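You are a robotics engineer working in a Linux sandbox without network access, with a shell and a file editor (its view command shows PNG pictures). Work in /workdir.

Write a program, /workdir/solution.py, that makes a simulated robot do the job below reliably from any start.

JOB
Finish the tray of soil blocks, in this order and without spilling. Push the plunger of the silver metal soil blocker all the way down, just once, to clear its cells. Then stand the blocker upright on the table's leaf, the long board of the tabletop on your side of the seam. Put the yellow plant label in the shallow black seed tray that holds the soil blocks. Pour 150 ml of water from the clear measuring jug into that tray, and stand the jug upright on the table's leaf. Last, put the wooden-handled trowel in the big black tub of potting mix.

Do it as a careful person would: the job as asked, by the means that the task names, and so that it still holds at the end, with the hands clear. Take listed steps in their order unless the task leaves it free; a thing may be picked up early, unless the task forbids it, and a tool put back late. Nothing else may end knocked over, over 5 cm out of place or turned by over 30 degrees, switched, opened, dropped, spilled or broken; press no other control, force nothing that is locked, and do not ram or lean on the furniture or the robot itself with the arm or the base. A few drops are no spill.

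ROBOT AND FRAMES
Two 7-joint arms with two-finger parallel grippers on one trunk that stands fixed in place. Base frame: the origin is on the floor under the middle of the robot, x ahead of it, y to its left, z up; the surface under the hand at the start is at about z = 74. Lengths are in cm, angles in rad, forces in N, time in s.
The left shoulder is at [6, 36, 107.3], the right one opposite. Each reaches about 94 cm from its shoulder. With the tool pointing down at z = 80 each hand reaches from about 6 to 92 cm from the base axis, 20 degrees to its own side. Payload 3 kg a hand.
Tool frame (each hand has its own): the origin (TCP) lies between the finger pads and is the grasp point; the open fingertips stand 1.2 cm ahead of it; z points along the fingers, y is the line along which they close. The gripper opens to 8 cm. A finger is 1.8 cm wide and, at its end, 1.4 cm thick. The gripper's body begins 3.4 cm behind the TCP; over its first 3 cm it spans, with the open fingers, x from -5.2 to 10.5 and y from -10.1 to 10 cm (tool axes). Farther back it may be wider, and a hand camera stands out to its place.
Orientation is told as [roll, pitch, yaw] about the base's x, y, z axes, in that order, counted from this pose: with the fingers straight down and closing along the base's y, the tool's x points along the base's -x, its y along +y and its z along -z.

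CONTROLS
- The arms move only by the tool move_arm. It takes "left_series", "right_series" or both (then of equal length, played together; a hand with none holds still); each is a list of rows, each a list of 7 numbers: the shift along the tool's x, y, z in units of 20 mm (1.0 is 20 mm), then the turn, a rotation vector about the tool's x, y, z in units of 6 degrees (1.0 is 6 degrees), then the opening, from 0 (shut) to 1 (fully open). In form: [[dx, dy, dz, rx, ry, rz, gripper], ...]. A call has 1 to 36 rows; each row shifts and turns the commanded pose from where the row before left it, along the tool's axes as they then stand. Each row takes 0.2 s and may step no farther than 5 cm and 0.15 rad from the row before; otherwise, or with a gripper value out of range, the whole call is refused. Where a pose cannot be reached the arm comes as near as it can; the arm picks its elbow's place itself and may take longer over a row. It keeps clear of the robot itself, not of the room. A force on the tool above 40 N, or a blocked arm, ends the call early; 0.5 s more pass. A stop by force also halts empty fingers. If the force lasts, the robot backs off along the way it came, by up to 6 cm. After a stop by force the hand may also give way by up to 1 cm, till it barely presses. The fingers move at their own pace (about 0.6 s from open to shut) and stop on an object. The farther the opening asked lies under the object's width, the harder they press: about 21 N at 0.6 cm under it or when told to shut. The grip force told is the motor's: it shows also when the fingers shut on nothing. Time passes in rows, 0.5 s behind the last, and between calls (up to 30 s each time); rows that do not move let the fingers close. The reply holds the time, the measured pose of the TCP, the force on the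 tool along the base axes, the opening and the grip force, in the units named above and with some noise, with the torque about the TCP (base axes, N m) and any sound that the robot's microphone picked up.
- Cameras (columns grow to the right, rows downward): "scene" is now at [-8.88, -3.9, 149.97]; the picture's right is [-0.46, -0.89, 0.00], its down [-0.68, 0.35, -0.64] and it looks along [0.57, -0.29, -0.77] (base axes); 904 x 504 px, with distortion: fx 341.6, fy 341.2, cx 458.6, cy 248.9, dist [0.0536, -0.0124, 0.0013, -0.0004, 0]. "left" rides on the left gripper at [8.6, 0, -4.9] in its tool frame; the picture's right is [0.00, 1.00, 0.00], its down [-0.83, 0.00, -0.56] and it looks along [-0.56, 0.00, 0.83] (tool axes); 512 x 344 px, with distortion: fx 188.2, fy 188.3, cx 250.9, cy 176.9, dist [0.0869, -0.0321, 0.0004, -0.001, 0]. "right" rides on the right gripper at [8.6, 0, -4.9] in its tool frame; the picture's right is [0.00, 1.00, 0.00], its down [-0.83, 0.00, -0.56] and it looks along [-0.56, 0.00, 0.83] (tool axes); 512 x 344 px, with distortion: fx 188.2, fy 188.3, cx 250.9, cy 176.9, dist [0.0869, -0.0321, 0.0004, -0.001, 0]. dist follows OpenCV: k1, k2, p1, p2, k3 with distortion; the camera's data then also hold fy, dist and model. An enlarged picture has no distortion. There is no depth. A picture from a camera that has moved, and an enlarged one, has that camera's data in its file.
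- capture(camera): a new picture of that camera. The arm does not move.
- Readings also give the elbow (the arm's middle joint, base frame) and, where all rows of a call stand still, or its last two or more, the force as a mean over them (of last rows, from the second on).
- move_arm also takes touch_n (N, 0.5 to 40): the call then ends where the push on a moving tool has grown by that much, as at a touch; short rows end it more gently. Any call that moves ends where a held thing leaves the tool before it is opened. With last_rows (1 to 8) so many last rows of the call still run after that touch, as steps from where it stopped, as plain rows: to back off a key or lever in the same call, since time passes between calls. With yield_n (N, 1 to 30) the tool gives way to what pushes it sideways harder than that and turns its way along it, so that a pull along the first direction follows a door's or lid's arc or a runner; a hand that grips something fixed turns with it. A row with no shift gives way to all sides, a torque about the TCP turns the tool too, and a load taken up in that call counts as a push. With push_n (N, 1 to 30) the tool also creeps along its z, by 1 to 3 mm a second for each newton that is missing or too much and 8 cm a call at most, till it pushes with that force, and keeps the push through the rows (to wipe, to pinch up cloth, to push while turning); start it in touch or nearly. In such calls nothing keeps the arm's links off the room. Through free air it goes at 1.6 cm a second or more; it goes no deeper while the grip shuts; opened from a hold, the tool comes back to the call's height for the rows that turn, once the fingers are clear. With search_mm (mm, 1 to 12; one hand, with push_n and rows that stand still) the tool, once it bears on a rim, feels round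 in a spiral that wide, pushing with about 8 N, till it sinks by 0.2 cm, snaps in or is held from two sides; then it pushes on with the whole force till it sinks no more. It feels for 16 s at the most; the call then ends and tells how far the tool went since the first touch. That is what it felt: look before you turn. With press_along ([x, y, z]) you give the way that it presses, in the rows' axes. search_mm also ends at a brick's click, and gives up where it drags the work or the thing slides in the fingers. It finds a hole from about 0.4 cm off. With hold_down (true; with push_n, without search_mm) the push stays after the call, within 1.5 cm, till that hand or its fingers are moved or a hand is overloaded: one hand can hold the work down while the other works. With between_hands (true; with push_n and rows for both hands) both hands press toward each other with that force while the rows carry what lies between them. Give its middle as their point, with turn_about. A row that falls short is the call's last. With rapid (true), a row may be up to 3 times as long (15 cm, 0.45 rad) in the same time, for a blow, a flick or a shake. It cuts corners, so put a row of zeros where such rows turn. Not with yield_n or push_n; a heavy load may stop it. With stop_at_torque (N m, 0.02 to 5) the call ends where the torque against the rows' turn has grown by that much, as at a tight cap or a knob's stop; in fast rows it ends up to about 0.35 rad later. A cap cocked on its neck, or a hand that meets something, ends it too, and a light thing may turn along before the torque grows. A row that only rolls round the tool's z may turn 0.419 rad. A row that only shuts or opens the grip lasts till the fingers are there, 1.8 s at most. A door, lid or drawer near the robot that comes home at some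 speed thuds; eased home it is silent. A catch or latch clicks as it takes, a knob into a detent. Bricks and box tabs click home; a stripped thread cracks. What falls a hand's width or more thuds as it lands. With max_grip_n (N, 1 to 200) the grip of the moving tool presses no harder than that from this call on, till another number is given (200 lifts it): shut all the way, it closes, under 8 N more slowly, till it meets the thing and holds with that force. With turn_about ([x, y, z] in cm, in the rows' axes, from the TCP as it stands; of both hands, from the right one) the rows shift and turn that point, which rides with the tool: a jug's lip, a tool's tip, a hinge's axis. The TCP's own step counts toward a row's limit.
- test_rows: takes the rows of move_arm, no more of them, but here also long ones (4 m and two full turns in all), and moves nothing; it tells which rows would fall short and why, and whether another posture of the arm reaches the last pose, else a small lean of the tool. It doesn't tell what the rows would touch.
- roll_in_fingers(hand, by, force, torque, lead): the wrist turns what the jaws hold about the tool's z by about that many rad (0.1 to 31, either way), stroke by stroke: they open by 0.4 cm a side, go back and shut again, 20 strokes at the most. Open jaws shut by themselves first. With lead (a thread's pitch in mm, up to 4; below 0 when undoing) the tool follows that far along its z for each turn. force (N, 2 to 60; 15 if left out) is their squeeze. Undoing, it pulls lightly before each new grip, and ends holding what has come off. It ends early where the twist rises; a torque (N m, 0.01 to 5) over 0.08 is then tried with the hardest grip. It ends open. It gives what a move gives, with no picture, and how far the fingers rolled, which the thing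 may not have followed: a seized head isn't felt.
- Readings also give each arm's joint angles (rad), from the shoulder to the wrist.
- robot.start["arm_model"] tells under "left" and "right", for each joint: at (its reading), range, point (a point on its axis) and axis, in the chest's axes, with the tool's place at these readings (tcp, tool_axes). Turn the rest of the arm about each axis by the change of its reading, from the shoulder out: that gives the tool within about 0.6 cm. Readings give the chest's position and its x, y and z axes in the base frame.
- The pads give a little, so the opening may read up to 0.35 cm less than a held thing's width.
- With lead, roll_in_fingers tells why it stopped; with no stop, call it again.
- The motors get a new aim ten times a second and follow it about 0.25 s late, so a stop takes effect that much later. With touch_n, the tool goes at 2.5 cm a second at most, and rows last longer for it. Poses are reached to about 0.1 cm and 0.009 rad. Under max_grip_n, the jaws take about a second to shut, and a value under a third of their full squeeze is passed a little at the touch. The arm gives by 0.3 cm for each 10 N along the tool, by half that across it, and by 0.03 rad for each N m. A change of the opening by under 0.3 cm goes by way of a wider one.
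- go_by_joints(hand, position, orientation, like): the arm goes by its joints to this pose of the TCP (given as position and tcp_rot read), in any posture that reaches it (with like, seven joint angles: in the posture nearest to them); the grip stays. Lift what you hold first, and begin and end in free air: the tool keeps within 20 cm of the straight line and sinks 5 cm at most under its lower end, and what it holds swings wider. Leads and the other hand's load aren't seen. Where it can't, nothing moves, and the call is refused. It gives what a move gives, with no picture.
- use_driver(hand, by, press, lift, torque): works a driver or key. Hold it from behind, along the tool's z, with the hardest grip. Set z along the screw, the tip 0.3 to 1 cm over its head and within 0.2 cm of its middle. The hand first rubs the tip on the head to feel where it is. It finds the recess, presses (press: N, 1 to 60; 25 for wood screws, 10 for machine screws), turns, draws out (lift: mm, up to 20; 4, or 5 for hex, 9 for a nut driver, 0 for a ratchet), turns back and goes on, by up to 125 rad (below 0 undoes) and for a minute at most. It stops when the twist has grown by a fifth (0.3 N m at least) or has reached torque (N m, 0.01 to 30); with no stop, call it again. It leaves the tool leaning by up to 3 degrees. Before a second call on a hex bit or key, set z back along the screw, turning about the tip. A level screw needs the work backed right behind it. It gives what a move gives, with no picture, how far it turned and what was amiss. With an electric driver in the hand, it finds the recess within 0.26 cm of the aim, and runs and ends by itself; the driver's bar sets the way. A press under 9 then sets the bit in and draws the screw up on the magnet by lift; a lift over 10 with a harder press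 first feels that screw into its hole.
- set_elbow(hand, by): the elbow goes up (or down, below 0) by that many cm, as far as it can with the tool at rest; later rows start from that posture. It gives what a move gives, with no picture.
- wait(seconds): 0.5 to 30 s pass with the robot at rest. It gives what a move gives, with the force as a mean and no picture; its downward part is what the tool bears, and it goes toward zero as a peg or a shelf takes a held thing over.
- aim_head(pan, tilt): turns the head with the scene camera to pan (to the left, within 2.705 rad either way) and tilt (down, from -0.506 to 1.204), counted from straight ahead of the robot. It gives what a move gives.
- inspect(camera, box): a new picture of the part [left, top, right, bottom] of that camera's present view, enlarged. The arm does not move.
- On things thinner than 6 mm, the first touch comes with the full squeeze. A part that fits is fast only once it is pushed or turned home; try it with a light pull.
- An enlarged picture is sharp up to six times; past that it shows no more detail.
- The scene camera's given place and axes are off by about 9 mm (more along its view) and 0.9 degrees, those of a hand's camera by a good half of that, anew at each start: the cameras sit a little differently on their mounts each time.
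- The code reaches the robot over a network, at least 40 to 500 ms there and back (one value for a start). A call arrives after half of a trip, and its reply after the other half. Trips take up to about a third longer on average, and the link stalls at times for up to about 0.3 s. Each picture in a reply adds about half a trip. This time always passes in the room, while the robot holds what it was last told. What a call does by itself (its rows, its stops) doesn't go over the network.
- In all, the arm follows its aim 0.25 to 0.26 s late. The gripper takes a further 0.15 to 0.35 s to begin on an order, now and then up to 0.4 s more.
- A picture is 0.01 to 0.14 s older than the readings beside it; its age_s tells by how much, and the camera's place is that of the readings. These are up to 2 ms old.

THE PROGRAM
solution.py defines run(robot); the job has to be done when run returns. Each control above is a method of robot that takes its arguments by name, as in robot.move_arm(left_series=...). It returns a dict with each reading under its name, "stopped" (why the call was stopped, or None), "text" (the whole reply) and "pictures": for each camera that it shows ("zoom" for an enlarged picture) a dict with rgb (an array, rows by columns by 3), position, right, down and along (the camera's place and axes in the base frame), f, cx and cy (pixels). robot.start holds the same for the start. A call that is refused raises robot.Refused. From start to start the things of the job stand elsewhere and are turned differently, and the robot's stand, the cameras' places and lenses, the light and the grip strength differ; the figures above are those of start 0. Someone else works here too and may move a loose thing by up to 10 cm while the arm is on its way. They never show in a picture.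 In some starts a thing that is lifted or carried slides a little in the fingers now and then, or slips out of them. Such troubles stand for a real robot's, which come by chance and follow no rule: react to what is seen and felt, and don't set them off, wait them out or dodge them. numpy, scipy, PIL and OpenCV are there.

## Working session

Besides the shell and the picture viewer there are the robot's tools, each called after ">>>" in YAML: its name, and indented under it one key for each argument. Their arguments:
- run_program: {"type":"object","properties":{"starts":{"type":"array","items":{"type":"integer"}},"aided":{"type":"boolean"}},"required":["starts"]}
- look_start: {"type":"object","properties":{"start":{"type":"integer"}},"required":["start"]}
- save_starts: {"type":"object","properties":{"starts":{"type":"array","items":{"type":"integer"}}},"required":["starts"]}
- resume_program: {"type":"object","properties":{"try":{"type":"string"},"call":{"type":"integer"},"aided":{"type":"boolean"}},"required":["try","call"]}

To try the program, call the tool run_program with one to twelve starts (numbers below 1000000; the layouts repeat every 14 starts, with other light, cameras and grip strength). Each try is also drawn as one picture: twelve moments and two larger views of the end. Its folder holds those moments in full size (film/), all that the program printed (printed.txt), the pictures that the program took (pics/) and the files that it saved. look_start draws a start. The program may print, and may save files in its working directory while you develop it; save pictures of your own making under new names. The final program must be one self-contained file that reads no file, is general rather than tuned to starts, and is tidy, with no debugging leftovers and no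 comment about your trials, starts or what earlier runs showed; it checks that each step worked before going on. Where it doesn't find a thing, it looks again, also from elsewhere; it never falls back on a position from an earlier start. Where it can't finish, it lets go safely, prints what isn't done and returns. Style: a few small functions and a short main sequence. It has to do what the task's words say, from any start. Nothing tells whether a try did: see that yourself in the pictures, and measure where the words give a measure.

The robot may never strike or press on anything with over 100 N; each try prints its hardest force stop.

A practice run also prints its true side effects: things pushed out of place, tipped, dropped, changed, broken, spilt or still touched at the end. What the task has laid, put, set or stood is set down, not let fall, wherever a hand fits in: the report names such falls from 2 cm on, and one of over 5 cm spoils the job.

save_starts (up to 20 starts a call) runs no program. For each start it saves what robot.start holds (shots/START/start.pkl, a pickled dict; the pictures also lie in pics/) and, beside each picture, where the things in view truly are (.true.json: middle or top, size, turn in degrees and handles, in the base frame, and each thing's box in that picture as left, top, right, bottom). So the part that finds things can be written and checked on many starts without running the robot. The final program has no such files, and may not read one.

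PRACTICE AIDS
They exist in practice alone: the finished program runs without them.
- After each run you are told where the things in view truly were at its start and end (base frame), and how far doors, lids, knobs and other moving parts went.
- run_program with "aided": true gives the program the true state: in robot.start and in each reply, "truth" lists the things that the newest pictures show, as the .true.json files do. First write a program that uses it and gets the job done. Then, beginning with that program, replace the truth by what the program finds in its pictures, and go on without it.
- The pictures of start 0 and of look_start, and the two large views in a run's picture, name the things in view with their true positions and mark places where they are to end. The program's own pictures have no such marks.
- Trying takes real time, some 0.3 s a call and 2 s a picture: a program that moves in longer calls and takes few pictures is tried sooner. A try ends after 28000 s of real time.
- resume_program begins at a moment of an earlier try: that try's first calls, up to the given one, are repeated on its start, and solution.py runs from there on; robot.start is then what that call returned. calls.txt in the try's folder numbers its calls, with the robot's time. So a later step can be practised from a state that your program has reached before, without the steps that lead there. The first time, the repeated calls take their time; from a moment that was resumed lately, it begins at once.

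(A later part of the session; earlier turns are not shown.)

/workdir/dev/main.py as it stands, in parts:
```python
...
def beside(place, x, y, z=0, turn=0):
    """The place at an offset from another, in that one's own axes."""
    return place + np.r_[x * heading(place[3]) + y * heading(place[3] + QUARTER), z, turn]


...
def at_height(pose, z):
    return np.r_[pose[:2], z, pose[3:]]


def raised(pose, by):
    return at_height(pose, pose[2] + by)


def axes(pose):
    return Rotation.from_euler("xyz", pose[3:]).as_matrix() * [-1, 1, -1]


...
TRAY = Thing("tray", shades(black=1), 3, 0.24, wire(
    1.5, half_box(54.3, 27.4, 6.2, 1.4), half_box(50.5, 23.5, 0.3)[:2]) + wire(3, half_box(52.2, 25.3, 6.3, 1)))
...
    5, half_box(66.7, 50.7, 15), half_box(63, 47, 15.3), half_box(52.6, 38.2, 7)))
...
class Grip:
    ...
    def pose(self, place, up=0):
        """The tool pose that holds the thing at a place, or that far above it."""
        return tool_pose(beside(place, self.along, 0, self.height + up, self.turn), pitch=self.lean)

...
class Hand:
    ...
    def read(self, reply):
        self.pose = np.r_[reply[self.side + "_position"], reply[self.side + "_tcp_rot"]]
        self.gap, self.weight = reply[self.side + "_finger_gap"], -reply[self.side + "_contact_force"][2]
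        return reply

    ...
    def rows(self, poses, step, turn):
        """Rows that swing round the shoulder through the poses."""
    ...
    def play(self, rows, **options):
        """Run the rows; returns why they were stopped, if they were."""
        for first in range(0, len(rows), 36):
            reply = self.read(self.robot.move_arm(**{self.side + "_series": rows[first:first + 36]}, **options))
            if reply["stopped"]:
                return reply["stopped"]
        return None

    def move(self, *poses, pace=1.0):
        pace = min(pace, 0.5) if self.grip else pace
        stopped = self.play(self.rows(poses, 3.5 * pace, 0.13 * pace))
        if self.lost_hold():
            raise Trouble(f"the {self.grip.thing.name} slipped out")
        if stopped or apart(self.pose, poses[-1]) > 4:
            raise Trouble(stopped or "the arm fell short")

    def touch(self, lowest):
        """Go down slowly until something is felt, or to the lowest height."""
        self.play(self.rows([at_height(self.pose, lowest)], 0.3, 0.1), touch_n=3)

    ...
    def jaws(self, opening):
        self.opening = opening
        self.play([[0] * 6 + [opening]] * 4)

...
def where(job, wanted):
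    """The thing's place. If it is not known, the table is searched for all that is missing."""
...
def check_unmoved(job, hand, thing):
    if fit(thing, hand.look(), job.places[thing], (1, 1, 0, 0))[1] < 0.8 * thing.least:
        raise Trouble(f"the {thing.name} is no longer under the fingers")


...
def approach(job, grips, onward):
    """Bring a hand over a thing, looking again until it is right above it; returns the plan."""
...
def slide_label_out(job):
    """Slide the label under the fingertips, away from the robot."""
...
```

```bash
cd /workdir; cat dev/main.py
```

```text
"""Finish the tray of soil blocks.

Things are found by fitting their wire outlines to the edges in a picture, roughly with the
head camera and then closely with a hand camera. A place is (x, y, z, yaw) and a tool pose is
(x, y, z, roll, pitch, yaw), both in the base frame, in cm and rad.
"""
from contextlib import suppress
from dataclasses import dataclass
from itertools import product
from typing import Callable

import cv2
import numpy as np
from scipy.spatial.transform import Rotation

TABLE = 74.0  # height of the tabletop
TRAVEL = 110.0  # height at which a hand clears everything on the table
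NEAREST = 29.5  # least distance from its shoulder at which a hand can point straight down
TRIES = 10
QUARTER = np.pi / 2
WATER_ML = 150
NEWTONS_PER_ML = 0.00981
LIP_HEIGHTS = {22: 31, 27: 20.5, 45: 15, 55: 10, 70: 10}  # of the jug over the table, by tilt in degrees


class Trouble(Exception):
    """A step went wrong and may be tried again."""


# Geometry

def heading(angle):
    return np.array([np.cos(angle), np.sin(angle)])


def turned(points, yaw):
    flat = (points[..., 0] + 1j * points[..., 1]) * np.exp(1j * yaw)
    return np.stack(np.broadcast_arrays(flat.real, flat.imag, points[..., 2]), -1)


def beside(place, x, y, z=0, turn=0):
    """The place at an offset from another, in that one's own axes."""
    return place + np.r_[x * heading(place[3]) + y * heading(place[3] + QUARTER), z, turn]


def tool_pose(place, roll=0, pitch=0):
    return np.r_[place[:3], roll, pitch, place[3]]


def at_height(pose, z):
    return np.r_[pose[:2], z, pose[3:]]


def raised(pose, by):
    return at_height(pose, pose[2] + by)


def axes(pose):
    return Rotation.from_euler("xyz", pose[3:]).as_matrix() * [-1, 1, -1]


def shifted(pose, x, y, z):
    """The tool pose moved along its own axes."""
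    return pose + np.r_[axes(pose) @ [x, y, z], 0, 0, 0]


def apart(pose, other):
    """Distance between two tool poses, counting 15 cm for a turn of one radian."""
    turn = Rotation.from_matrix(axes(pose).T @ axes(other)).magnitude()
    return np.linalg.norm(pose[:3] - other[:3]) + 15 * turn


def wire(spacing, *lines):
    """Short strokes along the given polylines and along their mirror images in y.

    A corner is (x, y, z) on an edge, or (x, y, z, radius, radius in y) on the axis of a round part.
    """
    strokes = []
    for corners in lines:
        line = np.array([(*corner, 0, 0)[:5] for corner in corners])
        run = np.r_[0, np.cumsum(np.linalg.norm(np.diff(line[:, :3], axis=0), axis=1))]
        count = max(1, round(run[-1] / spacing))
        ends = (np.arange(count)[:, None] + [0.4, 0.6]) * run[-1] / count
        strokes.extend(np.stack([np.interp(ends, run, column) for column in line.T], -1))
    return strokes + [stroke * [1, -1, 1, -1, -1] for stroke in strokes]


def bulge(strokes, eye):
    """Offsets from the axis of a round part to its edge, as seen from a point."""
    along = np.diff(strokes[..., :3], axis=1)
    across = np.cross(strokes[..., :3] - eye, along / np.linalg.norm(along, axis=-1, keepdims=True))
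    sine = np.linalg.norm(across * strokes[..., [3, 4, 3]], axis=-1) / (across ** 2).sum(-1)
    return across * (np.sign(strokes[..., 3]) * np.tan(np.arcsin(np.minimum(sine, 0.9))))[..., None]


def half_box(length, width, z, bevel=0):
    x, y = length / 2, width / 2
    return [(-x, 0, z), (-x, y - bevel, z), (bevel - x, y, z), (x - bevel, y, z), (x, y - bevel, z), (x, 0, z)]


def half_ring(radius, z, end=np.pi):
    return [(*radius * heading(angle), z) for angle in np.linspace(0, end, 40)]


# The things: their shapes, where to search for them and how to hold them

@dataclass(eq=False)
class Thing:
    name: str
    shades: Callable  # of red, green and blue, in which its edges show
    step: float  # spacing of the coarsest search grid
    least: float  # agreement with a picture from which it counts as seen
    strokes: list

    def half_size(self):
        return np.abs(self.strokes).max((0, 1))[:2]

    def outline(self, places, eye=None):
        """The ends of its strokes at each of the places; round parts are drawn as the eye sees them."""
        strokes, places = np.array(self.strokes), np.reshape(places, (-1, 1, 1, 4))
        ends = np.repeat(strokes[None, ..., :3], len(places), 0)
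        if eye is not None:
            rounded = strokes[:, 0, 3] != 0
            ends[:, rounded] += bulge(strokes[rounded], turned(eye - places[..., :3], -places[..., 3]))
        return turned(ends, places[..., 3]) + places[..., :3]


def shades(grey=0, blue=0, yellow=0, orange=0, black=0):
    return lambda r, g, b: [
        grey * (0.4 * r + 0.4 * g + 0.2 * b), blue * b, yellow * (2 * g - r - b),
        orange * (0.3 * r + 1.2 * g - 1.5 * b), black * 4000 / (r + 20)]


LEAF = Thing("leaf", shades(grey=1, orange=1), 3, 0.3, wire(5, half_box(34.7, 148.5, 0)))
TRAY = Thing("tray", shades(black=1), 3, 0.24, wire(
    1.5, half_box(54.3, 27.4, 6.2, 1.4), half_box(50.5, 23.5, 0.3)[:2]) + wire(3, half_box(52.2, 25.3, 6.3, 1)))
TUB = Thing("tub", shades(grey=1), 3, 0.15, wire(
    5, half_box(66.7, 50.7, 15), half_box(63, 47, 15.3), half_box(52.6, 38.2, 7)))
BLOCKER = Thing("blocker", shades(blue=0.3), 1.5, 0.24, wire(
    1.5, half_box(20.5, 5.3, 10.2), half_box(20.6, 2.5, 17.9), half_box(7, 0.6, 25.9)))
LABEL = Thing("label", shades(yellow=0.3), 1.5, 0.35, wire(0.8, [(-5, 0, 0.2), (-5, 0.9, 0.2), (3.4, 0.9, 0.2), (5, 0, 0.2)]))
JUG = Thing("jug", shades(grey=1, orange=1), 1.5, 0.29, wire(
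    1.5, half_ring(5, 0.1), half_ring(5.2, 4.9), [(0, 0, 1, 5.4, 5.4), (0, 0, 11, 6, 6)]) + wire(
    0.9, half_ring(6, 14.6, 2.4) + [(-7, 0.9, 14.6), (-7.3, 0, 14.6)],
    [(x, 0, z, 0.6, 1.1) for x, z in [(6.4, 13.3), (7.7, 13.5), (9, 13), (9.65, 11.3), (9.65, 9.5), (9.4, 3)]]))
TROWEL = Thing("trowel", shades(grey=0.5, orange=0.3), 1.5, 0.15, wire(
    1.2, [(-15.2, 0, 1.6), (-14, 1.5, 1.6), (-12, 1.7, 1.6), (-2.7, 1, 1.8)], [(-2.7, 0.4, 1.9), (2.8, 0.4, 1.9)],
    [(0.2, 3.1, 0.1), (7, 3.1, 0.1), (10, 2.5, 0.1), (13, 1.3, 0.1), (15.2, 0, 0.1)]) + wire(
    0.4, [(0.2, 0.4, 1.7), (0.2, 2, 1.1), (0.2, 3.1, 0.1)], [(-2.7, 0.4, 1.8), (-2.7, 1, 1.8)],
    [(-4.35, 0, 2.7), (-4.35, 0.8, 2.4)]))
FINGERS = Thing("fingers", shades(grey=1), 0.3, 0.2, wire(
    0.25, [(0.9, 4, 0.9), (0.9, 5.48, 0.9), (0.9, 5.48, -0.45), (0.9, 6.68, -2.2)],
    [(0.9, 5, 0.9), (0.9, 5, -0.6), (-0.9, 5, -0.6), (-0.9, 4.2, -0.6)]))

# For each thing: what it is searched next to, the middles of the areas there, and their span.
AREAS = {
    LEAF: ("robot", [(40, 0)], (20, 60, 0, 0.4)),
    TRAY: (LEAF, [(43, 0)], (12, 60, 0, 0.4)),
    TUB: (TRAY, [(0, -45), (0, 45)], (12, 15, 0, 0.4)),
    BLOCKER: (TRAY, [(-5, 0)], (18, 12, 0, QUARTER)),
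    **{thing: (LEAF, [(0, 0)], (21, 78, 0, np.pi)) for thing in (LABEL, JUG, TROWEL)},
}


@dataclass(eq=False)
class Grip:
    thing: Thing
    along: float  # where the fingers close, on the thing's own x
    height: float
    width: float  # of what is then between the fingers
    lift: float  # how high over the table it is carried
    turn: float
    lean: float = 0
    opening: float = 0.6

    def pose(self, place, up=0):
        """The tool pose that holds the thing at a place, or that far above it."""
        return tool_pose(beside(place, self.along, 0, self.height + up, self.turn), pitch=self.lean)

    def place(self, pose):
        """Where the thing is when it is held at a tool pose."""
        return beside(np.r_[pose[:3], pose[5] - self.turn], -self.along, 0, -self.height)


BY_STEM = [Grip(BLOCKER, 0, 24, 0.6, 11, turn) for turn in (0, np.pi)]
BY_EDGES = [Grip(LABEL, -2.5 * np.cos(turn), 0.2, 1.7, 18, turn) for turn in (0, np.pi)]
FINGERTIPS_ON_LABEL = [Grip(LABEL, 0, 0.4, 0, 0, eighth * np.pi / 4, lean=0.6) for eighth in range(8)]
BY_HANDLE = [Grip(JUG, 8, 11.4, 4.85, 21, turn, opening=1) for turn in (-QUARTER, QUARTER)]
BY_NECK = [Grip(TROWEL, -1.25, 0.3, 0.85, 22, turn, lean) for turn in (0, np.pi) for lean in (0, 0.25, 0.5)]


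# Finding a thing in a picture

def project(picture, points):
    """The pixel of each point, as column + 1j * row."""
    frame = np.float32([picture["right"], picture["down"], picture["along"]])
    x, y, depth = np.moveaxis(np.float32(points - picture["position"]) @ frame.T, -1, 0)
    ray = (x + 1j * y) / np.maximum(depth, 0.1)
    k1, k2 = np.float32(picture["dist"][:2])
    square = np.minimum(abs(ray) ** 2, 3)
    return picture["f"] * (1 + k1 * square + k2 * square ** 2) * ray + complex(picture["cx"], picture["cy"])


def sample(image, pixels):
    return cv2.remap(image, np.float32(pixels.real), np.float32(pixels.imag), cv2.INTER_LINEAR)


def edge_field(picture, shades):
    """Cosine and sine of twice the edge direction at each pixel, fading where there is no edge."""
    field, energy = 0, 4
    for shade in shades(*np.moveaxis(np.float32(picture["rgb"]), -1, 0)):
        dy, dx = np.gradient(cv2.GaussianBlur(shade, (0, 0), 1))
        field = field + np.dstack([dy * dy - dx * dx, -2 * dx * dy])
        energy = energy + dx * dx + dy * dy
    return field / energy[..., None]


def agreement(thing, picture, field, places):
    """How well the outline follows the edges; strokes across its main direction weigh more."""
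    pixels = project(picture, thing.outline(places, picture["position"]))
    doubled = 2 * np.angle(pixels[..., 1] - pixels[..., 0])
    wanted = np.stack([np.cos(doubled), np.sin(doubled)], -1)
    weights = wanted - wanted.mean(1, keepdims=True) / 2
    return (sample(field, pixels.mean(-1)) * weights).sum((1, 2)) / (wanted * weights).sum((1, 2))


def fit(thing, picture, middles, span):
    """The thing's best place within span of the middles, coarse to fine, and its agreement."""
    field = edge_field(picture, thing.shades)
    steps = thing.step * np.array([1, 1, 1, 1.5 / thing.half_size().max()])
    counts = np.ceil(span / steps)
    grid = np.array(list(product(*(np.arange(-count, count + 1) for count in counts))))
    best = np.reshape(middles, (-1, 4))
    for keep in (1000, 200, 40, 10, 4, 1):
        places = np.unique((best[:, None] + grid * steps).reshape(-1, 4).round(5), axis=0)
        distance = np.linalg.norm(np.median(places[:, :3], 0) - picture["position"])
        blur = max(1, 0.35 * steps[0] * picture["f"] / distance)
        ridges = cv2.GaussianBlur(field, (0, 0), blur) - cv2.GaussianBlur(field, (0, 0), max(8, 4 * blur)) / 2
        batches = np.array_split(places, len(places) // 1000 + 1)
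        scores = np.concatenate([agreement(thing, picture, ridges, batch) for batch in batches])
        ranked = places[np.argsort(-scores)[:30 * keep]]
        _, best_in_cell = np.unique(ranked // (2.1 * steps), axis=0, return_index=True)
        best, steps, grid = ranked[np.sort(best_in_cell)[:keep]], steps / 2, grid[abs(grid).max(1) <= 1]
    in_view = sample(np.ones_like(field), project(picture, thing.outline(best)).mean(-1)).mean()
    return best[0], scores.max() / max(in_view, 0.4)


# Moving a hand

class Hand:
    def __init__(self, robot, side, sign):
        self.robot, self.side = robot, side
        self.shoulder = np.array([6, 36 * sign])
        self.rest = np.array([48, 52 * sign, 120, 0, 0, 0.0])
        self.easy_yaw = -sign * QUARTER / 2  # from the arm's bearing, with the last joint at mid range
        self.posture = robot.start[side + "_joint angles"]
        self.opening, self.camera_error = 1, np.zeros(3)
        self.grip = self.source = None  # while it holds a thing: how, and at which pose it took it
        self.read(robot.start)

    def read(self, reply):
        self.pose = np.r_[reply[self.side + "_position"], reply[self.side + "_tcp_rot"]]
        self.gap, self.weight = reply[self.side + "_finger_gap"], -reply[self.side + "_contact_force"][2]
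        return reply

    def polar(self, pose):
        """A pose as radius and bearing from the shoulder, z, roll, pitch and wrist twist."""
        x, y = pose[:2] - self.shoulder
        bearing = np.arctan2(y, x)
        twist = (pose[5] - bearing - self.easy_yaw + np.pi) % (2 * np.pi) - np.pi
        return np.r_[np.hypot(x, y), bearing, pose[2:5], twist]

    def strain(self, pose):
        """A cost that rises steeply toward the limits of the arm's reach and twist."""
        wrist = pose[:2] - 21 * axes(pose)[:2, 2]
        stretch = (np.linalg.norm(wrist - self.shoulder) - 53) / 21
        return stretch ** 8 + (self.polar(pose)[5] / 2.1) ** 8 + 2 * pose[4]

    def rows(self, poses, step, turn):
        """Rows that swing round the shoulder through the poses."""
        rows, last = [], self.pose
        for goal in poses:
            start, end = self.polar(last), self.polar(goal)
            out, swing, up, roll, pitch, twist = end - start
            length = np.linalg.norm([out, swing * max(start[0], end[0]), up])
            count = int(max(length / step, np.linalg.norm([roll, pitch, twist + swing]) / turn)) + 1
            for radius, bearing, z, roll, pitch, twist in np.linspace(start, end, count + 1)[1:]:
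                pose = np.r_[self.shoulder + radius * heading(bearing), z, roll, pitch, twist + bearing + self.easy_yaw]
                spin = Rotation.from_matrix(axes(last).T @ axes(pose)).as_rotvec(degrees=True)
                rows.append(np.r_[(pose - last)[:3] @ axes(last) / 2, spin / 6, self.opening].tolist())
                last = pose
        return rows

    def play(self, rows, **options):
        """Run the rows; returns why they were stopped, if they were."""
        for first in range(0, len(rows), 36):
            reply = self.read(self.robot.move_arm(**{self.side + "_series": rows[first:first + 36]}, **options))
            if reply["stopped"]:
                return reply["stopped"]
        return None

    def move(self, *poses, pace=1.0):
        pace = min(pace, 0.5) if self.grip else pace
        stopped = self.play(self.rows(poses, 3.5 * pace, 0.13 * pace))
        if self.lost_hold():
            raise Trouble(f"the {self.grip.thing.name} slipped out")
        if stopped or apart(self.pose, poses[-1]) > 4:
            raise Trouble(stopped or "the arm fell short")

    def touch(self, lowest):
        """Go down slowly until something is felt, or to the lowest height."""
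        self.play(self.rows([at_height(self.pose, lowest)], 0.3, 0.1), touch_n=3)

    def way_to(self, pose):
        """Poses that lead to one: straight if it is near, else over everything on the table."""
        if apart(self.pose, pose) < 5:
            return [pose]
        return [at_height(end, max(end[2], TRAVEL)) for end in (self.pose, pose)] + [pose]

    def reaches(self, route):
        rows = self.rows(self.way_to(route[0]) + route[1:], 22, 1)
        with suppress(self.robot.Refused):
            return "would fall short" not in self.robot.test_rows(**{self.side + "_series": rows})["text"]
        return False

    def park(self):
        if apart(self.pose, self.rest) > 2:
            self.move(*self.way_to(self.rest))
< truncated lines 330-352 >
...re(camera=self.side)["pictures"][self.side]
        return dict(picture, position=picture["position"] - axes(self.pose) @ self.camera_error)

    def calibrate(self):
        """Learn how far the camera sits off its mount from where it sees the open fingers."""
        picture = self.look()
        picture["position"] -= self.pose[:3]
        for key in ("position", "right", "down", "along"):
            picture[key] = picture[key] @ axes(self.pose)
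        offset, score = fit(FINGERS, picture, np.zeros(4), (1.8, 1.8, 1.8, 0))
        if score > FINGERS.least:
            self.camera_error += offset[:3]


# Keeping track of the things

class Job:
    def __init__(self, robot):
        self.robot = robot
        self.hands = [Hand(robot, "left", 1), Hand(robot, "right", -1)]
        self.places = {"robot": np.array([0, 0, TABLE, 0])}
        self.missing = set(AREAS)
        self.failed_grips = []
        self.plunger_pushed = self.poured = False
        self.full_weight = None  # of the jug

    def other(self, hand):
        return self.hands[hand is self.hands[0]]


def withdraw(job):
    for hand in job.hands:
        hand.park()


def travel(job, hand, pose):
    job.other(hand).park()
    hand.move(*hand.way_to(pose))


def views(job):
    """Pictures of the table from one viewpoint after another."""
    withdraw(job)
    for pan in (0.2, -0.2, 0.6):
        job.robot.aim_head(pan=pan, tilt=0.85)
        yield job.robot.capture(camera="scene")["pictures"]["scene"]
    for hand, share in product(job.hands, (1, 0.4)):
        travel(job, hand, np.array([52, share * hand.rest[1], 115, 0, 0.4, 0]))
        yield hand.look()


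def where(job, wanted):
    """The thing's place. If it is not known, the table is searched for all that is missing."""
    pictures = views(job)
    while wanted in job.missing:
        picture = next(pictures, None)
        if picture is None:
            raise Trouble(f"the {wanted.name} was not found")
        for thing, (base, offsets, span) in AREAS.items():
            if thing in job.missing and base not in job.missing:
                middles = [beside(job.places[base], *offset) for offset in offsets]
                place, score = fit(thing, picture, middles + [job.places.get(thing, middles[0])], span)
                if score > thing.least:
                    job.places[thing] = place
                    job.missing.remove(thing)
    return job.places[wanted]


def find_afresh(job, thing):
    job.missing.add(thing)
    return where(job, thing)


def see(job, hand, thing):
    """Find the thing near its known place with a hand's camera."""
    place, score = fit(thing, hand.look(), job.places[thing], (12, 12, 0, AREAS[thing][2][3]))
    if score < thing.least:
        job.missing.add(thing)
        raise Trouble(f"the {thing.name} is not where it was")
    job.places[thing] = place


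def look_into(job, container):
    place = where(job, container)
    hand = min(job.hands, key=lambda hand: np.linalg.norm(place[:2] - hand.shoulder))
    travel(job, hand, tool_pose(beside(place, -28, 0, TRAVEL - TABLE)))
    see(job, hand, container)


def check_unmoved(job, hand, thing):
    if fit(thing, hand.look(), job.places[thing], (1, 1, 0, 0))[1] < 0.8 * thing.least:
        raise Trouble(f"the {thing.name} is no longer under the fingers")


def lies_within(job, thing, target):
    place = where(job, target)
    points = turned(thing.outline(where(job, thing))[0] - place[:3], -place[3])
    return all(abs(points).max((0, 1))[:2] < target.half_size())


# Picking and placing

def choose(job, plans):
    """Of the (hand, grip, route) plans in reach, the one with the least strain and most room."""
    thing = plans[0][1].thing
    others = np.concatenate([other.outline(place).reshape(-1, 3) for other, place in job.places.items()
                             if other not in (thing, LEAF, "robot")])

    def crowding(pose):
        """A cost for other things within 5 cm of the box round the gripper's body."""
        outside = abs((others - pose[:3]) @ axes(pose) - [2.65, 0, -16.7]) - [7.85, 10.1, 13.3]
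        return max(0, 5 - outside.max(1).min()) ** 2 / 2

    def cost(plan):
        hand, grip, route = plan
        length = sum(map(apart, [hand.pose] + route, route))
        room = np.linalg.norm(others[:, :2] - grip.place(route[-1])[:2], axis=1).min()
        awkwardness = sum(hand.strain(pose) + crowding(pose) for pose in route)
        return length / 50 + 100 / (1 + room) + awkwardness + 3 * job.failed_grips.count((hand, grip)) ** 2

    for hand, grip, route in sorted(plans, key=cost)[:40]:
        if hand.reaches(route):
            return hand, grip, route
    raise Trouble(f"no arm can make the move with the {thing.name}")


def best_route(job, hand, routes):
    return choose(job, [(hand, hand.grip, route) for route in routes])[2]


def approach(job, grips, onward):
    """Bring a hand over a thing, looking again until it is right above it; returns the plan."""
    thing, looking = grips[0].thing, None
    for _ in range(6):
        place = where(job, thing)
        hand, grip, (above, *route) = choose(job, [
            (hand, grip, [grip.pose(place, 10.5), grip.pose(place), *rest])
            for hand, grip in product(job.hands, grips) for rest in onward(grip, place)])
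        there = hand is looking and apart(hand.pose, above) < 3
        hand.opening = grip.opening
        travel(job, hand, above)
        if there:
            return hand, grip, route
        see(job, hand, thing)
        looking = hand
    raise Trouble(f"the hand did not come to rest over the {thing.name}")


def ways_up(job, grip, place):
    """Routes that lift the thing, first drawing it out if it lies under the tub's rim."""
    tub, exits = where(job, TUB), [place]
    under = turned(grip.thing.outline(place) - tub[:3], -tub[3])[..., 0].max() + TUB.half_size()[0] + 3.5
    if grip.thing is TROWEL and 0 < under < 20:
        exits = [place + beside(tub, -under, aside) - tub for aside in (-10, 0, 10, 20)]
    return [[grip.pose(clear, 3.5), grip.pose(clear, grip.lift)] for clear in exits]


def ways_down(job, grip, target, offsets):
    """Routes that lower the thing at one of the offsets from the target."""
    poses = [grip.pose(beside(where(job, target), *offset)) for offset in offsets]
    return [[at_height(pose, TABLE + grip.height + grip.lift), raised(pose, 6), pose] for pose in poses]


def pick(job, grips, ways_on):
    """Lift a thing with a hand and grip that can go on along one of the given ways."""
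    hand, grip, (pose, low, high, *_) = approach(job, grips, lambda grip, place: [
        up + rest for up, rest in product(ways_up(job, grip, place), ways_on(job, grip))])
    job.failed_grips.append((hand, grip))
    hand.touch(pose[2])
    if hand.pose[2] > pose[2] + 2:
        raise Trouble(f"the hand met something above the {grip.thing.name}")
    check_unmoved(job, hand, grip.thing)
    hand.shut_on(grip)
    job.failed_grips.clear()
    hand.grip, hand.source = grip, pose
    hand.move(raised(pose, 3.5), pace=0.15)
    hand.move(low, high)
    return hand


def release(job, hand, height):
    grip, hand.grip = hand.grip, None
    job.places[grip.thing] = grip.place(at_height(hand.pose, height))
    hand.jaws(grip.opening)
    hand.move(raised(hand.pose, 10), pace=0.5)


def put(job, hand, target, ways):
    """Set the held thing down along one of the ways, and see that it stays on the target."""
    thing = hand.grip.thing
    *route, pose = best_route(job, hand, ways(job, hand.grip))
    hand.move(*route)
    hand.touch(pose[2] - 4.5)
    if hand.pose[2] > pose[2] + 4.5:
        raise Trouble(f"something is in the way of the {thing.name}")
    release(job, hand, pose[2])
    see(job, hand, thing)
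    if not lies_within(job, thing, target):
        raise Trouble(f"the {thing.name} did not stay where it was put")


def put_back(job):
    """Leave both hands empty: what is still held goes back to where it was taken."""
    for hand in job.hands:
        if hand.grip and not hand.lost_hold():
            with suppress(Trouble):
                travel(job, hand, raised(hand.source, 6))
            hand.touch(hand.source[2] - 2)
        if hand.grip:
            release(job, hand, hand.source[2])


# The soil blocker

def clear_blocker(job):
    if job.plunger_pushed:
        raise Trouble("the plunger may be pushed only once")
    find_afresh(job, BLOCKER)
    hand, _, (pose,) = approach(job, BY_STEM, lambda grip, place: [[]])
    hand.jaws(0)
    hand.touch(pose[2] + 1.5)
    top = hand.pose
    if not 2.4 < top[2] - pose[2] < 4.6:
        raise Trouble("the fingertips missed the plunger")
    check_unmoved(job, hand, BLOCKER)
    job.plunger_pushed = True
    hand.play(hand.rows([raised(top, -5)], 0.5, 0.1))
    hand.play([[0] * 7] * 8, push_n=22)
    # The plates meet the tray before the plunger meets its stop; rocking the blocker frees the rest.
    if top[2] - hand.pose[2] < 6:
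        for way in (1, -1):
            hand.play([[0, 0, 0, way / 6, 0, 0, 0]] * 14 + [[0] * 7] * 3, push_n=22, turn_about=[0, 2.7, 22])
    depth = top[2] - hand.pose[2]
    hand.move(at_height(hand.pose, top[2] + 3), pace=0.17)
    if not 4.3 < depth < 6:
        raise Trouble("the plunger did not go all the way down")


def ways_to_leaf_end(job, grip):
    return ways_down(job, grip, LEAF, product([-2], (-46, -41, 41, 46), [0], (0, np.pi)))


def stand_blocker(job):
    find_afresh(job, BLOCKER)
    if not lies_within(job, BLOCKER, LEAF):
        put(job, pick(job, BY_STEM, ways_to_leaf_end), LEAF, ways_to_leaf_end)


# The label

def slide_label_out(job):
    """Slide the label under the fingertips, away from the robot."""
    hand, _, (pose, goal) = approach(job, FINGERTIPS_ON_LABEL, lambda grip, place: [
        [grip.pose(place + [12, aside, 0, 0])] for aside in (-8, 0, 8)])
    hand.jaws(0)
    hand.touch(pose[2])
    check_unmoved(job, hand, LABEL)
    hand.play(hand.rows([at_height(goal, hand.pose[2])], 0.6, 0.1), push_n=4, press_along=(-axes(pose)[2]).tolist())
    hand.move(raised(goal, 10), pace=0.5)


def grip_deeper(job, hand):
    """The label comes off the table by the very fingertips; the other hand holds it for a better grip."""
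    helper, grip = job.other(hand), hand.grip
    x, yaw = where(job, LEAF)[0] + 3, np.sign(helper.shoulder[1]) * QUARTER
    spots = [[np.array([x, y, TABLE + grip.lift, 0, -0.65, yaw])] for y in range(-40, 41, 5)]
    hand.move(*best_route(job, hand, spots))
    near, at_end = (shifted(hand.pose, -out, 0, 1.1) + [0, 0, 0, 0, 0, np.pi] for out in (12, 5.7))
    helper.opening = grip.opening
    try:
        helper.move(*helper.way_to(near))
        helper.move(at_end, pace=0.2)
        helper.shut_on(grip)
        hand.jaws(0.4)
        hand.move(shifted(hand.pose, 0, 0, 1.25), pace=0.1)
        hand.shut_on(grip)
    finally:
        helper.jaws(grip.opening)
        helper.move(near, pace=0.5)
        helper.park()


def ways_into_tray(job, grip):
    """Routes that bring the label in low over the tray's near rim."""
    tray, steps = where(job, TRAY), [(-36, 14), (-30, 9), (-22, 8.8), (-19, 4.8), (-13, 4.5), (-13, 0.5)]
    return [[grip.pose(beside(tray, x, y, z, turn)) for x, z in steps]
            for y in (-3.5, 4.5) for turn in (-QUARTER, QUARTER)]


def lay_label(job):
    place = find_afresh(job, LABEL)
    if min(np.linalg.norm(place[:2] - hand.shoulder) for hand in job.hands) < NEAREST:
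        slide_label_out(job)
        find_afresh(job, LABEL)
    look_into(job, TRAY)
    if not lies_within(job, LABEL, TRAY):
        hand = pick(job, BY_EDGES, ways_into_tray)
        grip_deeper(job, hand)
        put(job, hand, TRAY, ways_into_tray)


# The water

def ways_to_pour(job, grip):
    """Routes that tip the jug about its lip, over the empty near end of the tray."""
    routes = []
    for turn in (0, -0.4, 0.4):
        lip, route = beside(where(job, TRAY), -17, 3, 0, turn), []
        for degrees, height in LIP_HEIGHTS.items():
            tilt = np.radians(degrees)
            back, up = 15 * heading(tilt) - 2.9 * heading(tilt + QUARTER)
            route.append(tool_pose(beside(lip, back, 0, height + up, grip.turn), roll=-np.sign(grip.turn) * tilt))
        routes.append(route)
    return routes


def still_to_pour(job, hand, seconds):
    return WATER_ML - (job.full_weight - hand.load(seconds)) / NEWTONS_PER_ML


def pour(job, hand):
    """Tip the jug a little farther each time, until it has lost the weight of the water."""
    hand.move(best_route(job, hand, ways_to_pour(job, hand.grip))[0])
    see(job, hand, TRAY)
    route = best_route(job, hand, ways_to_pour(job, hand.grip))
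    try:
        hand.move(*route[:3], pace=0.4)
        job.full_weight = job.full_weight or (hand.load(30) + hand.load(30)) / 2
        tilt, lacking = 45, still_to_pour(job, hand, 10)
        while lacking > 4 and tilt < max(LIP_HEIGHTS):
            tilt += np.clip(lacking / 30, 0.25, 3)
            hand.move(np.array([np.interp(tilt, list(LIP_HEIGHTS), values) for values in zip(*route)]), pace=0.15)
            job.robot.wait(seconds=4)
            lacking = still_to_pour(job, hand, 5 if lacking > 100 else 25)
    finally:
        hand.move(*route[2::-1], pace=0.4)
    if still_to_pour(job, hand, 30) > 15:
        raise Trouble("too little water was poured")
    job.poured = True


def ways_to_leaf_middle(job, grip):
    return ways_down(job, grip, LEAF, product([-2], range(-16, 17, 8), [0], QUARTER * np.arange(4)))


def water_tray(job):
    find_afresh(job, JUG)
    if not (job.poured and lies_within(job, JUG, LEAF)):
        hand = pick(job, BY_HANDLE, ways_to_pour)
        if not job.poured:
            pour(job, hand)
        put(job, hand, LEAF, ways_to_leaf_middle)


# The trowel

def ways_into_tub(job, grip):
    return ways_down(job, grip, TUB, product([-9], (-6, 0, 6), [8], (-0.5, 0, 0.5)))


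def lay_trowel(job):
    find_afresh(job, TROWEL)
    look_into(job, TUB)
    if not lies_within(job, TROWEL, TUB):
        put(job, pick(job, BY_NECK, ways_into_tub), TUB, ways_into_tub)


# The whole job

def get_ready(job):
    withdraw(job)
    for hand in job.hands:
        hand.calibrate()


def attempt(job, step):
    """Try a step several times, emptying the hands after each failure; True once it has worked."""
    for _ in range(TRIES):
        try:
            step(job)
            return True
        except (Trouble, job.robot.Refused) as trouble:
            print(f"{step.__name__}: {trouble}")
        with suppress(Trouble, job.robot.Refused):
            put_back(job)
    return False


def run(robot):
    job = Job(robot)
    steps = [get_ready, clear_blocker, stand_blocker, lay_label, water_tray, lay_trowel]
    while steps and attempt(job, steps[0]):
        steps.pop(0)
    if not attempt(job, withdraw):
        steps.append(withdraw)
    print("Not done: " + ", ".join(step.__name__ for step in steps) if steps else "All done.")
```

```bash
cd /workdir; cat mk sp; cat dev/spy.py dev/hook.py; ls dev runs
```

```text
#!/bin/bash
cat dev/main.py dev/spy.py dev/hook.py > solution.py; python3 -c "import solution" && rm -rf __pycache__
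#!/bin/bash
# sp run from to [width]
awk "/$2/,/$3/" runs/$1/spy.txt | sed -e 's/stops so far[^|]*//' -e 's/\(\.[0-9][0-9]\)[0-9]/\1/g' -e 's/, / /g' | grep -v "every row" | grep -v " wait " | cut -c1-${4:-150}

import pickle as _pk, time as _tm
class Spy:
    """dev only: logs calls, truth changes"""
    def __init__(s,robot):
        s._r=robot; s.start=robot.start; s.Refused=robot.Refused; s.T={}; s.log=[]; s.n=0; s.note(robot.start,'start',{})
    def out(s,*a): print(*a,file=open('spy.txt','a'))
    def note(s,r,name,kw):
        for t in r.get('truth') or []:
            if t['name']=='soil block' or (t['name']=='plant label' and t['centre'][0]>70 and t['centre'][1]>45): continue
            o=s.T.get(t['name']); s.T[t['name']]=t
            if o and 'centre' in t and 'yaw' in t and (np.linalg.norm(np.subtract(o['centre'],t['centre']))>.25 or abs(o['tilt']-t['tilt'])>1):
                s.out('      TRUE',t['name'],t['centre'],t['yaw'],t['tilt'])
        if r.get('pictures'):
            s.log.append((s.n,name,kw,{k:{a:b for a,b in p.items() if a!='rgb'} for k,p in r['pictures'].items()},dict(s.T),{k:v for k,v in r.items() if k.endswith(('position','tcp_rot'))}))
            _pk.dump(s.log,open('log.pkl','wb'))
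    def __getattr__(s,name):
        f=getattr(s._r,name)
        def call(**kw):
            r=f(**kw); s.n+=1
            if name in('move_arm','wait','go_by_joints'):
                h=s.h='left' if 'left_series' in kw else 'right' if 'right_series' in kw else kw.get('hand') or s.h
                extra=[l for l in r['text'].split('\n') if not l.startswith(('time_s','left_','right_','chest','head','left joints','right joints'))]
                s.out('  #%d'%s.n,name[:4],h[0],r['time_s'],r[h+'_position'],r[h+'_tcp_rot'],r.get(h+'_mean force') or r[h+'_contact_force'],'gap',r[h+'_finger_gap'],r[h+'_gripper_force'],'q',[round(v,1) for v in r[h+'_joint angles']],' | '.join(extra)[:130])
            elif name=='test_rows': s.out('  #%d'%s.n,r['text'][:200])
            s.note(r,name,kw)
            return r
        return call

np.set_printoptions(precision=2,suppress=True,linewidth=200)
_run,_fit,_choose,_attempt,_stp=run,fit,choose,attempt,still_to_pour
_N={'leaf':'table leaf','tray':'seed tray','tub':'mixing tub','blocker':'soil blocker','label':'plant label','jug':'measuring jug','trowel':'garden trowel'}
def _true(n):
    t=SPY.T.get(_N.get(n))
    if not t: return None
    c=np.array((t.get('centre') or t['top'])[:2]); y=np.radians(t['yaw'])
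    if n=='jug': c=c-1.7*heading(y)
    if n=='leaf': c=c+[2.25,-2]
    if n=='trowel': y+=np.pi/2
    return np.r_[c,74,y]
FITS=[]
def fit(thing,picture,middles,span):
    import sys
    t0=_tm.process_time(); p,s=_fit(thing,picture,middles,span); t=_true(thing.name); per=2*np.pi if thing.name in('jug','trowel') else np.pi
    e=None if t is None else np.r_[p[:2]-t[:2],np.degrees((p[3]-t[3]+per/2)%per-per/2)]
    who=sys._getframe(1).f_code.co_name+'/'+sys._getframe(2).f_code.co_name
    SPY.out('FIT',who,thing.name,p,'q %.2f'%s,'err',e,'%.1fs'%(_tm.process_time()-t0))
    FITS.append(dict(who=who,name=thing.name,place=p,score=s,true=t,err=e,pic={k:v for k,v in picture.items() if k!='rgb'},idx=len(SPY.log)-2,middles=middles,span=span)); _pk.dump(FITS,open('fits.pkl','wb'))
    return p,s
def choose(job,plans):
    thing=plans[0][1].thing
    t0=_tm.process_time(); h,g,r=_choose(job,plans)
    SPY.out('CHOSE',thing.name,len(plans),h.side,'turn %.2f lean %.2f'%(g.turn,g.lean),r[0],r[-1],'r',[int(h.polar(p)[0]) for p in r],'tw',[round(float(h.polar(p)[5]),1) for p in (r[0],r[-1])],'%.1fs'%(_tm.process_time()-t0))
    return h,g,r
def attempt(job,step):
    SPY.out('STEP',step.__name__)
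    def s(job):
        try: step(job)
        except Exception as e: SPY.out('TROUBLE',repr(e)); raise
    s.__name__=step.__name__
    return _attempt(job,s)
def still_to_pour(job,hand,sec):
    v=_stp(job,hand,sec); SPY.out('LACK %.1f tilt %.1f full %.3f'%(v,np.degrees(hand.pose[3]),job.full_weight)); return v
def run(robot):
    global SPY
    SPY=Spy(robot); _run(SPY)
dev:
cal.pkl
cal.py
ch.py
data.py
e1.py
e10.py
e11.py
e12.py
e13.py
e2.py
e3.py
e4.py
e5.py
e6.py
e7.py
e8.py
e9.py
fd.py
fi.py
fi2.py
h1.py
hook.py
j1.py
j2.py
j3.py
j4.py
j5.py
lay.py
lib0.py
main.py
main_v1.py
motion.py
ov.py
r1.py
r2.py
sl.py
sl2.py
spy.py
t1.py
t2.py
t3.py
t4.py
t5.py
t6.py
t7.py
tools.py
vision.py
y1.py
y2.py

runs:
002_start2
003_start2
004_start2
005_start2
006_start2
007_start2
008_start2
009_start2
010_start0
010_start1
010_start11
010_start6
011_start14
012_start28
012_start29
012_start30
012_start31
012_start32
012_start33
012_start34
013_start35
013_start36
013_start37
013_start38
013_start39
013_start40
013_start41
014_start42
014_start43
014_start44
014_start45
014_start46
014_start47
014_start48
014_start49
014_start50
014_start51
014_start52
014_start53
015_start112
015_start113
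016_start112
016_start113
017_start114
017_start115
017_start116
017_start117
017_start118
017_start119
017_start120
017_start121
017_start122
017_start123
017_start124
017_start125
018_start114
019_start119
019_start123
020_start113
020_start123
```

```bash
cd /workdir; sed -n 325,356p dev/main.py; cat dev/h1.py dev/fd.py; cat dev/e13.py
```

```text
    def park(self):
        if apart(self.pose, self.rest) > 2:
            self.move(*self.way_to(self.rest))
            with suppress(self.robot.Refused):
                self.read(self.robot.go_by_joints(
                    hand=self.side, position=self.rest[:3].tolist(), orientation=[0, 0, 0], like=self.posture))

    def jaws(self, opening):
        self.opening = opening
        self.play([[0] * 6 + [opening]] * 4)

    def shut_on(self, grip):
        self.jaws(0)
        if abs(self.gap - grip.width) > 0.4:
            self.grip = None
            self.jaws(grip.opening)
            raise Trouble(f"the fingers missed the {grip.thing.name}")

    def lost_hold(self):
        return self.grip and self.gap < 0.25 and self.weight < 3

    def load(self, seconds):
        return -self.read(self.robot.wait(seconds=seconds))[self.side + "_mean force"][2]

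    def look(self):
        picture = self.robot.capture(camera=self.side)["pictures"][self.side]
        return dict(picture, position=picture["position"] - axes(self.pose) @ self.camera_error)

    def calibrate(self):
        """Learn how far the camera sits off its mount from where it sees the open fingers."""
        picture = self.look()
import sys,time; sys.path.insert(0,'dev')
from fd import *
import data
from main import *
np.set_printoptions(precision=2,suppress=True,linewidth=200)
rng=np.random.default_rng(1); R={}
part=int(sys.argv[1]); names=sys.argv[2:]
for d in sorted(glob.glob('runs/01[4679]_*'))[part::2]:
    P=[p for p in data.run(d) if p['cam']=='scene']
    for p in P[:1]+P[1:][-1:]:
        T={t:data.true(p['T'],t.name) for t in AREAS}
        for t in (LEAF,TRAY): T[t][3]=(T[t][3]+QUARTER)%np.pi-QUARTER
        T['robot']=np.array([0,0,74,0.])
        for th,(base,offs,span) in AREAS.items():
            if th.name not in names or T[th] is None or (p is not P[0] and th in(BLOCKER,LABEL)) or (th is TROWEL and T[th][0]>55): continue
            b=T[base]+rng.uniform(-1,1,4)*[2,2,0,.03]; t0=time.process_time()
            pl,s=fit(th,p,[beside(b,*o) for o in offs],span); e=data.err(th.name,pl,T[th])
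            R.setdefault(th.name,[]).append((s,*abs(e),time.process_time()-t0))
            if np.hypot(*e[:2])>5 or abs(e[2])>8: print(p['file'],th.name,e,'%.2f'%s,'true %.2f'%fit(th,p,T[th],(3,3,0,0))[1])
for k,v in R.items(): v=np.array(v); print(k,len(v),np.percentile(v[:,0],[0,50]),v[:,1:].max(0))
import pickle,glob,os,sys,numpy as np
from PIL import Image
sys.path.insert(0,'dev')
def load(pattern,name=None):
    out=[]
    for d in sorted(glob.glob(pattern)):
        if not os.path.exists(d+'/fits.pkl'): continue
        F=pickle.load(open(d+'/fits.pkl','rb'))
        pics=[p for p in sorted(glob.glob(d+'/pics/*.png')) if not os.path.basename(p).startswith('000')]
        for f in F:
            if name and f['name']!=name: continue
            if f['idx']>=len(pics): continue
            f['file']=pics[f['idx']]; f['run']=d
            out.append(f)
    return out
def pic(f): return dict(f['pic'],rgb=np.array(Image.open(f['file']).convert('RGB')))

def run(robot):
    global SPY
    SPY=Spy(robot); job=Job(SPY); get_ready(job); L,R=job.hands
    stand_blocker(job); look_into(job,TRAY); grip=BY_HANDLE[0]; L.opening=1
    for turn in (.5,.8,1.1):
        lip=beside(where(job,TRAY),-16,0,0,turn)
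        def pose(d):
            t=np.radians(d); back,up=15*heading(t)-2.9*heading(t+QUARTER)
            return tool_pose(beside(lip,back,0,np.interp(d,list(LIP_HEIGHTS),list(LIP_HEIGHTS.values()))+up,grip.turn),roll=t)
        SPY.out('TURN',turn)
        for d in (22,45,52,56,59,62,65,68,72):
            L.play(L.rows([pose(d)],1.5 if d<46 else .5,.05 if d<46 else .02))
        L.play(L.rows([pose(22)],2,.08))
```

View /workdir/start0/pics/000_scene.png

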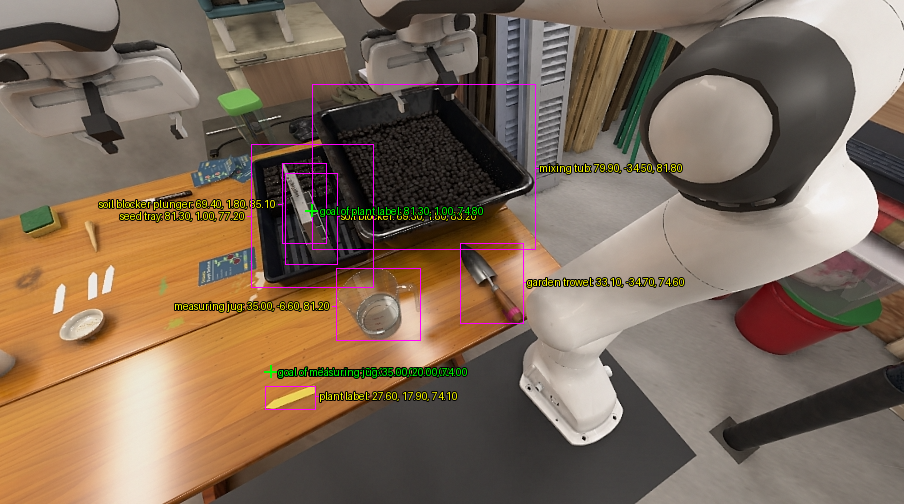

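```bash
cd /workdir; cp dev/main.py dev/main_v2.py; python3 - <<'E'
s=open('dev/main.py').read()
s=s.replace("NEAREST = 29.5 ","NEAREST = 31.0 ")
s=s.replace("FINGERTIPS_ON_LABEL = [Grip(LABEL, 0, 0.4, 0, 0, eighth * np.pi / 4, lean=0.6) for eighth in range(8)]",
"BY_EDGES_ASLANT = [Grip(LABEL, 0, 0.4, 1.7, 0, turn + skew, 0.6, 0.75) for turn in (0, np.pi) for skew in (-0.6, 0, 0.6)]")
a=s.index("def slide_label_out"); b=s.index("def grip_deeper")
s=s[:a]+'''def slide_label_out(job):
    """Pinch the label with a leaning hand and slide it over the table, away from the robot."""
    hand, grip, (pose, goal) = approach(job, BY_EDGES_ASLANT, lambda grip, place: [
        [grip.pose(place + [12, aside, 0, 0])] for aside in (-8, 0, 8)])
    hand.touch(pose[2])
    check_unmoved(job, hand, LABEL)
    hand.jaws(0)
    hand.play(hand.rows([at_height(goal, hand.pose[2])], 0.6, 0.1), push_n=3, press_along=(-axes(pose)[2]).tolist())
    hand.jaws(grip.opening)
    hand.move(raised(goal, 10), pace=0.5)


'''+s[b:]
s=s.replace('''    routes = []
    for turn in (0, -0.4, 0.4):
        lip, route = beside(where(job, TRAY), -17, 3, 0, turn), []
''','''    tray, routes = where(job, TRAY), []
    from_tub = np.sign(tray[1] - where(job, TUB)[1])
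    for turn in (0.55, 0.75):
        lip, route = beside(tray, -16, -2 * from_tub, 0, turn * from_tub), []
''')
open('dev/main.py','w').write(s)
E
./mk; (python3 dev/h1.py 0 jug & python3 dev/h1.py 1 jug; wait)
```

```text
jug 10 [0.39 0.49] [1.49 2.43 3.17 4.88]
runs/017_start125/pics/210_scene.png jug [  1.    -0.11 146.61] 0.43 true 0.43
jug 13 [0.38 0.48] [  2.94   1.08 146.61   4.85]
```

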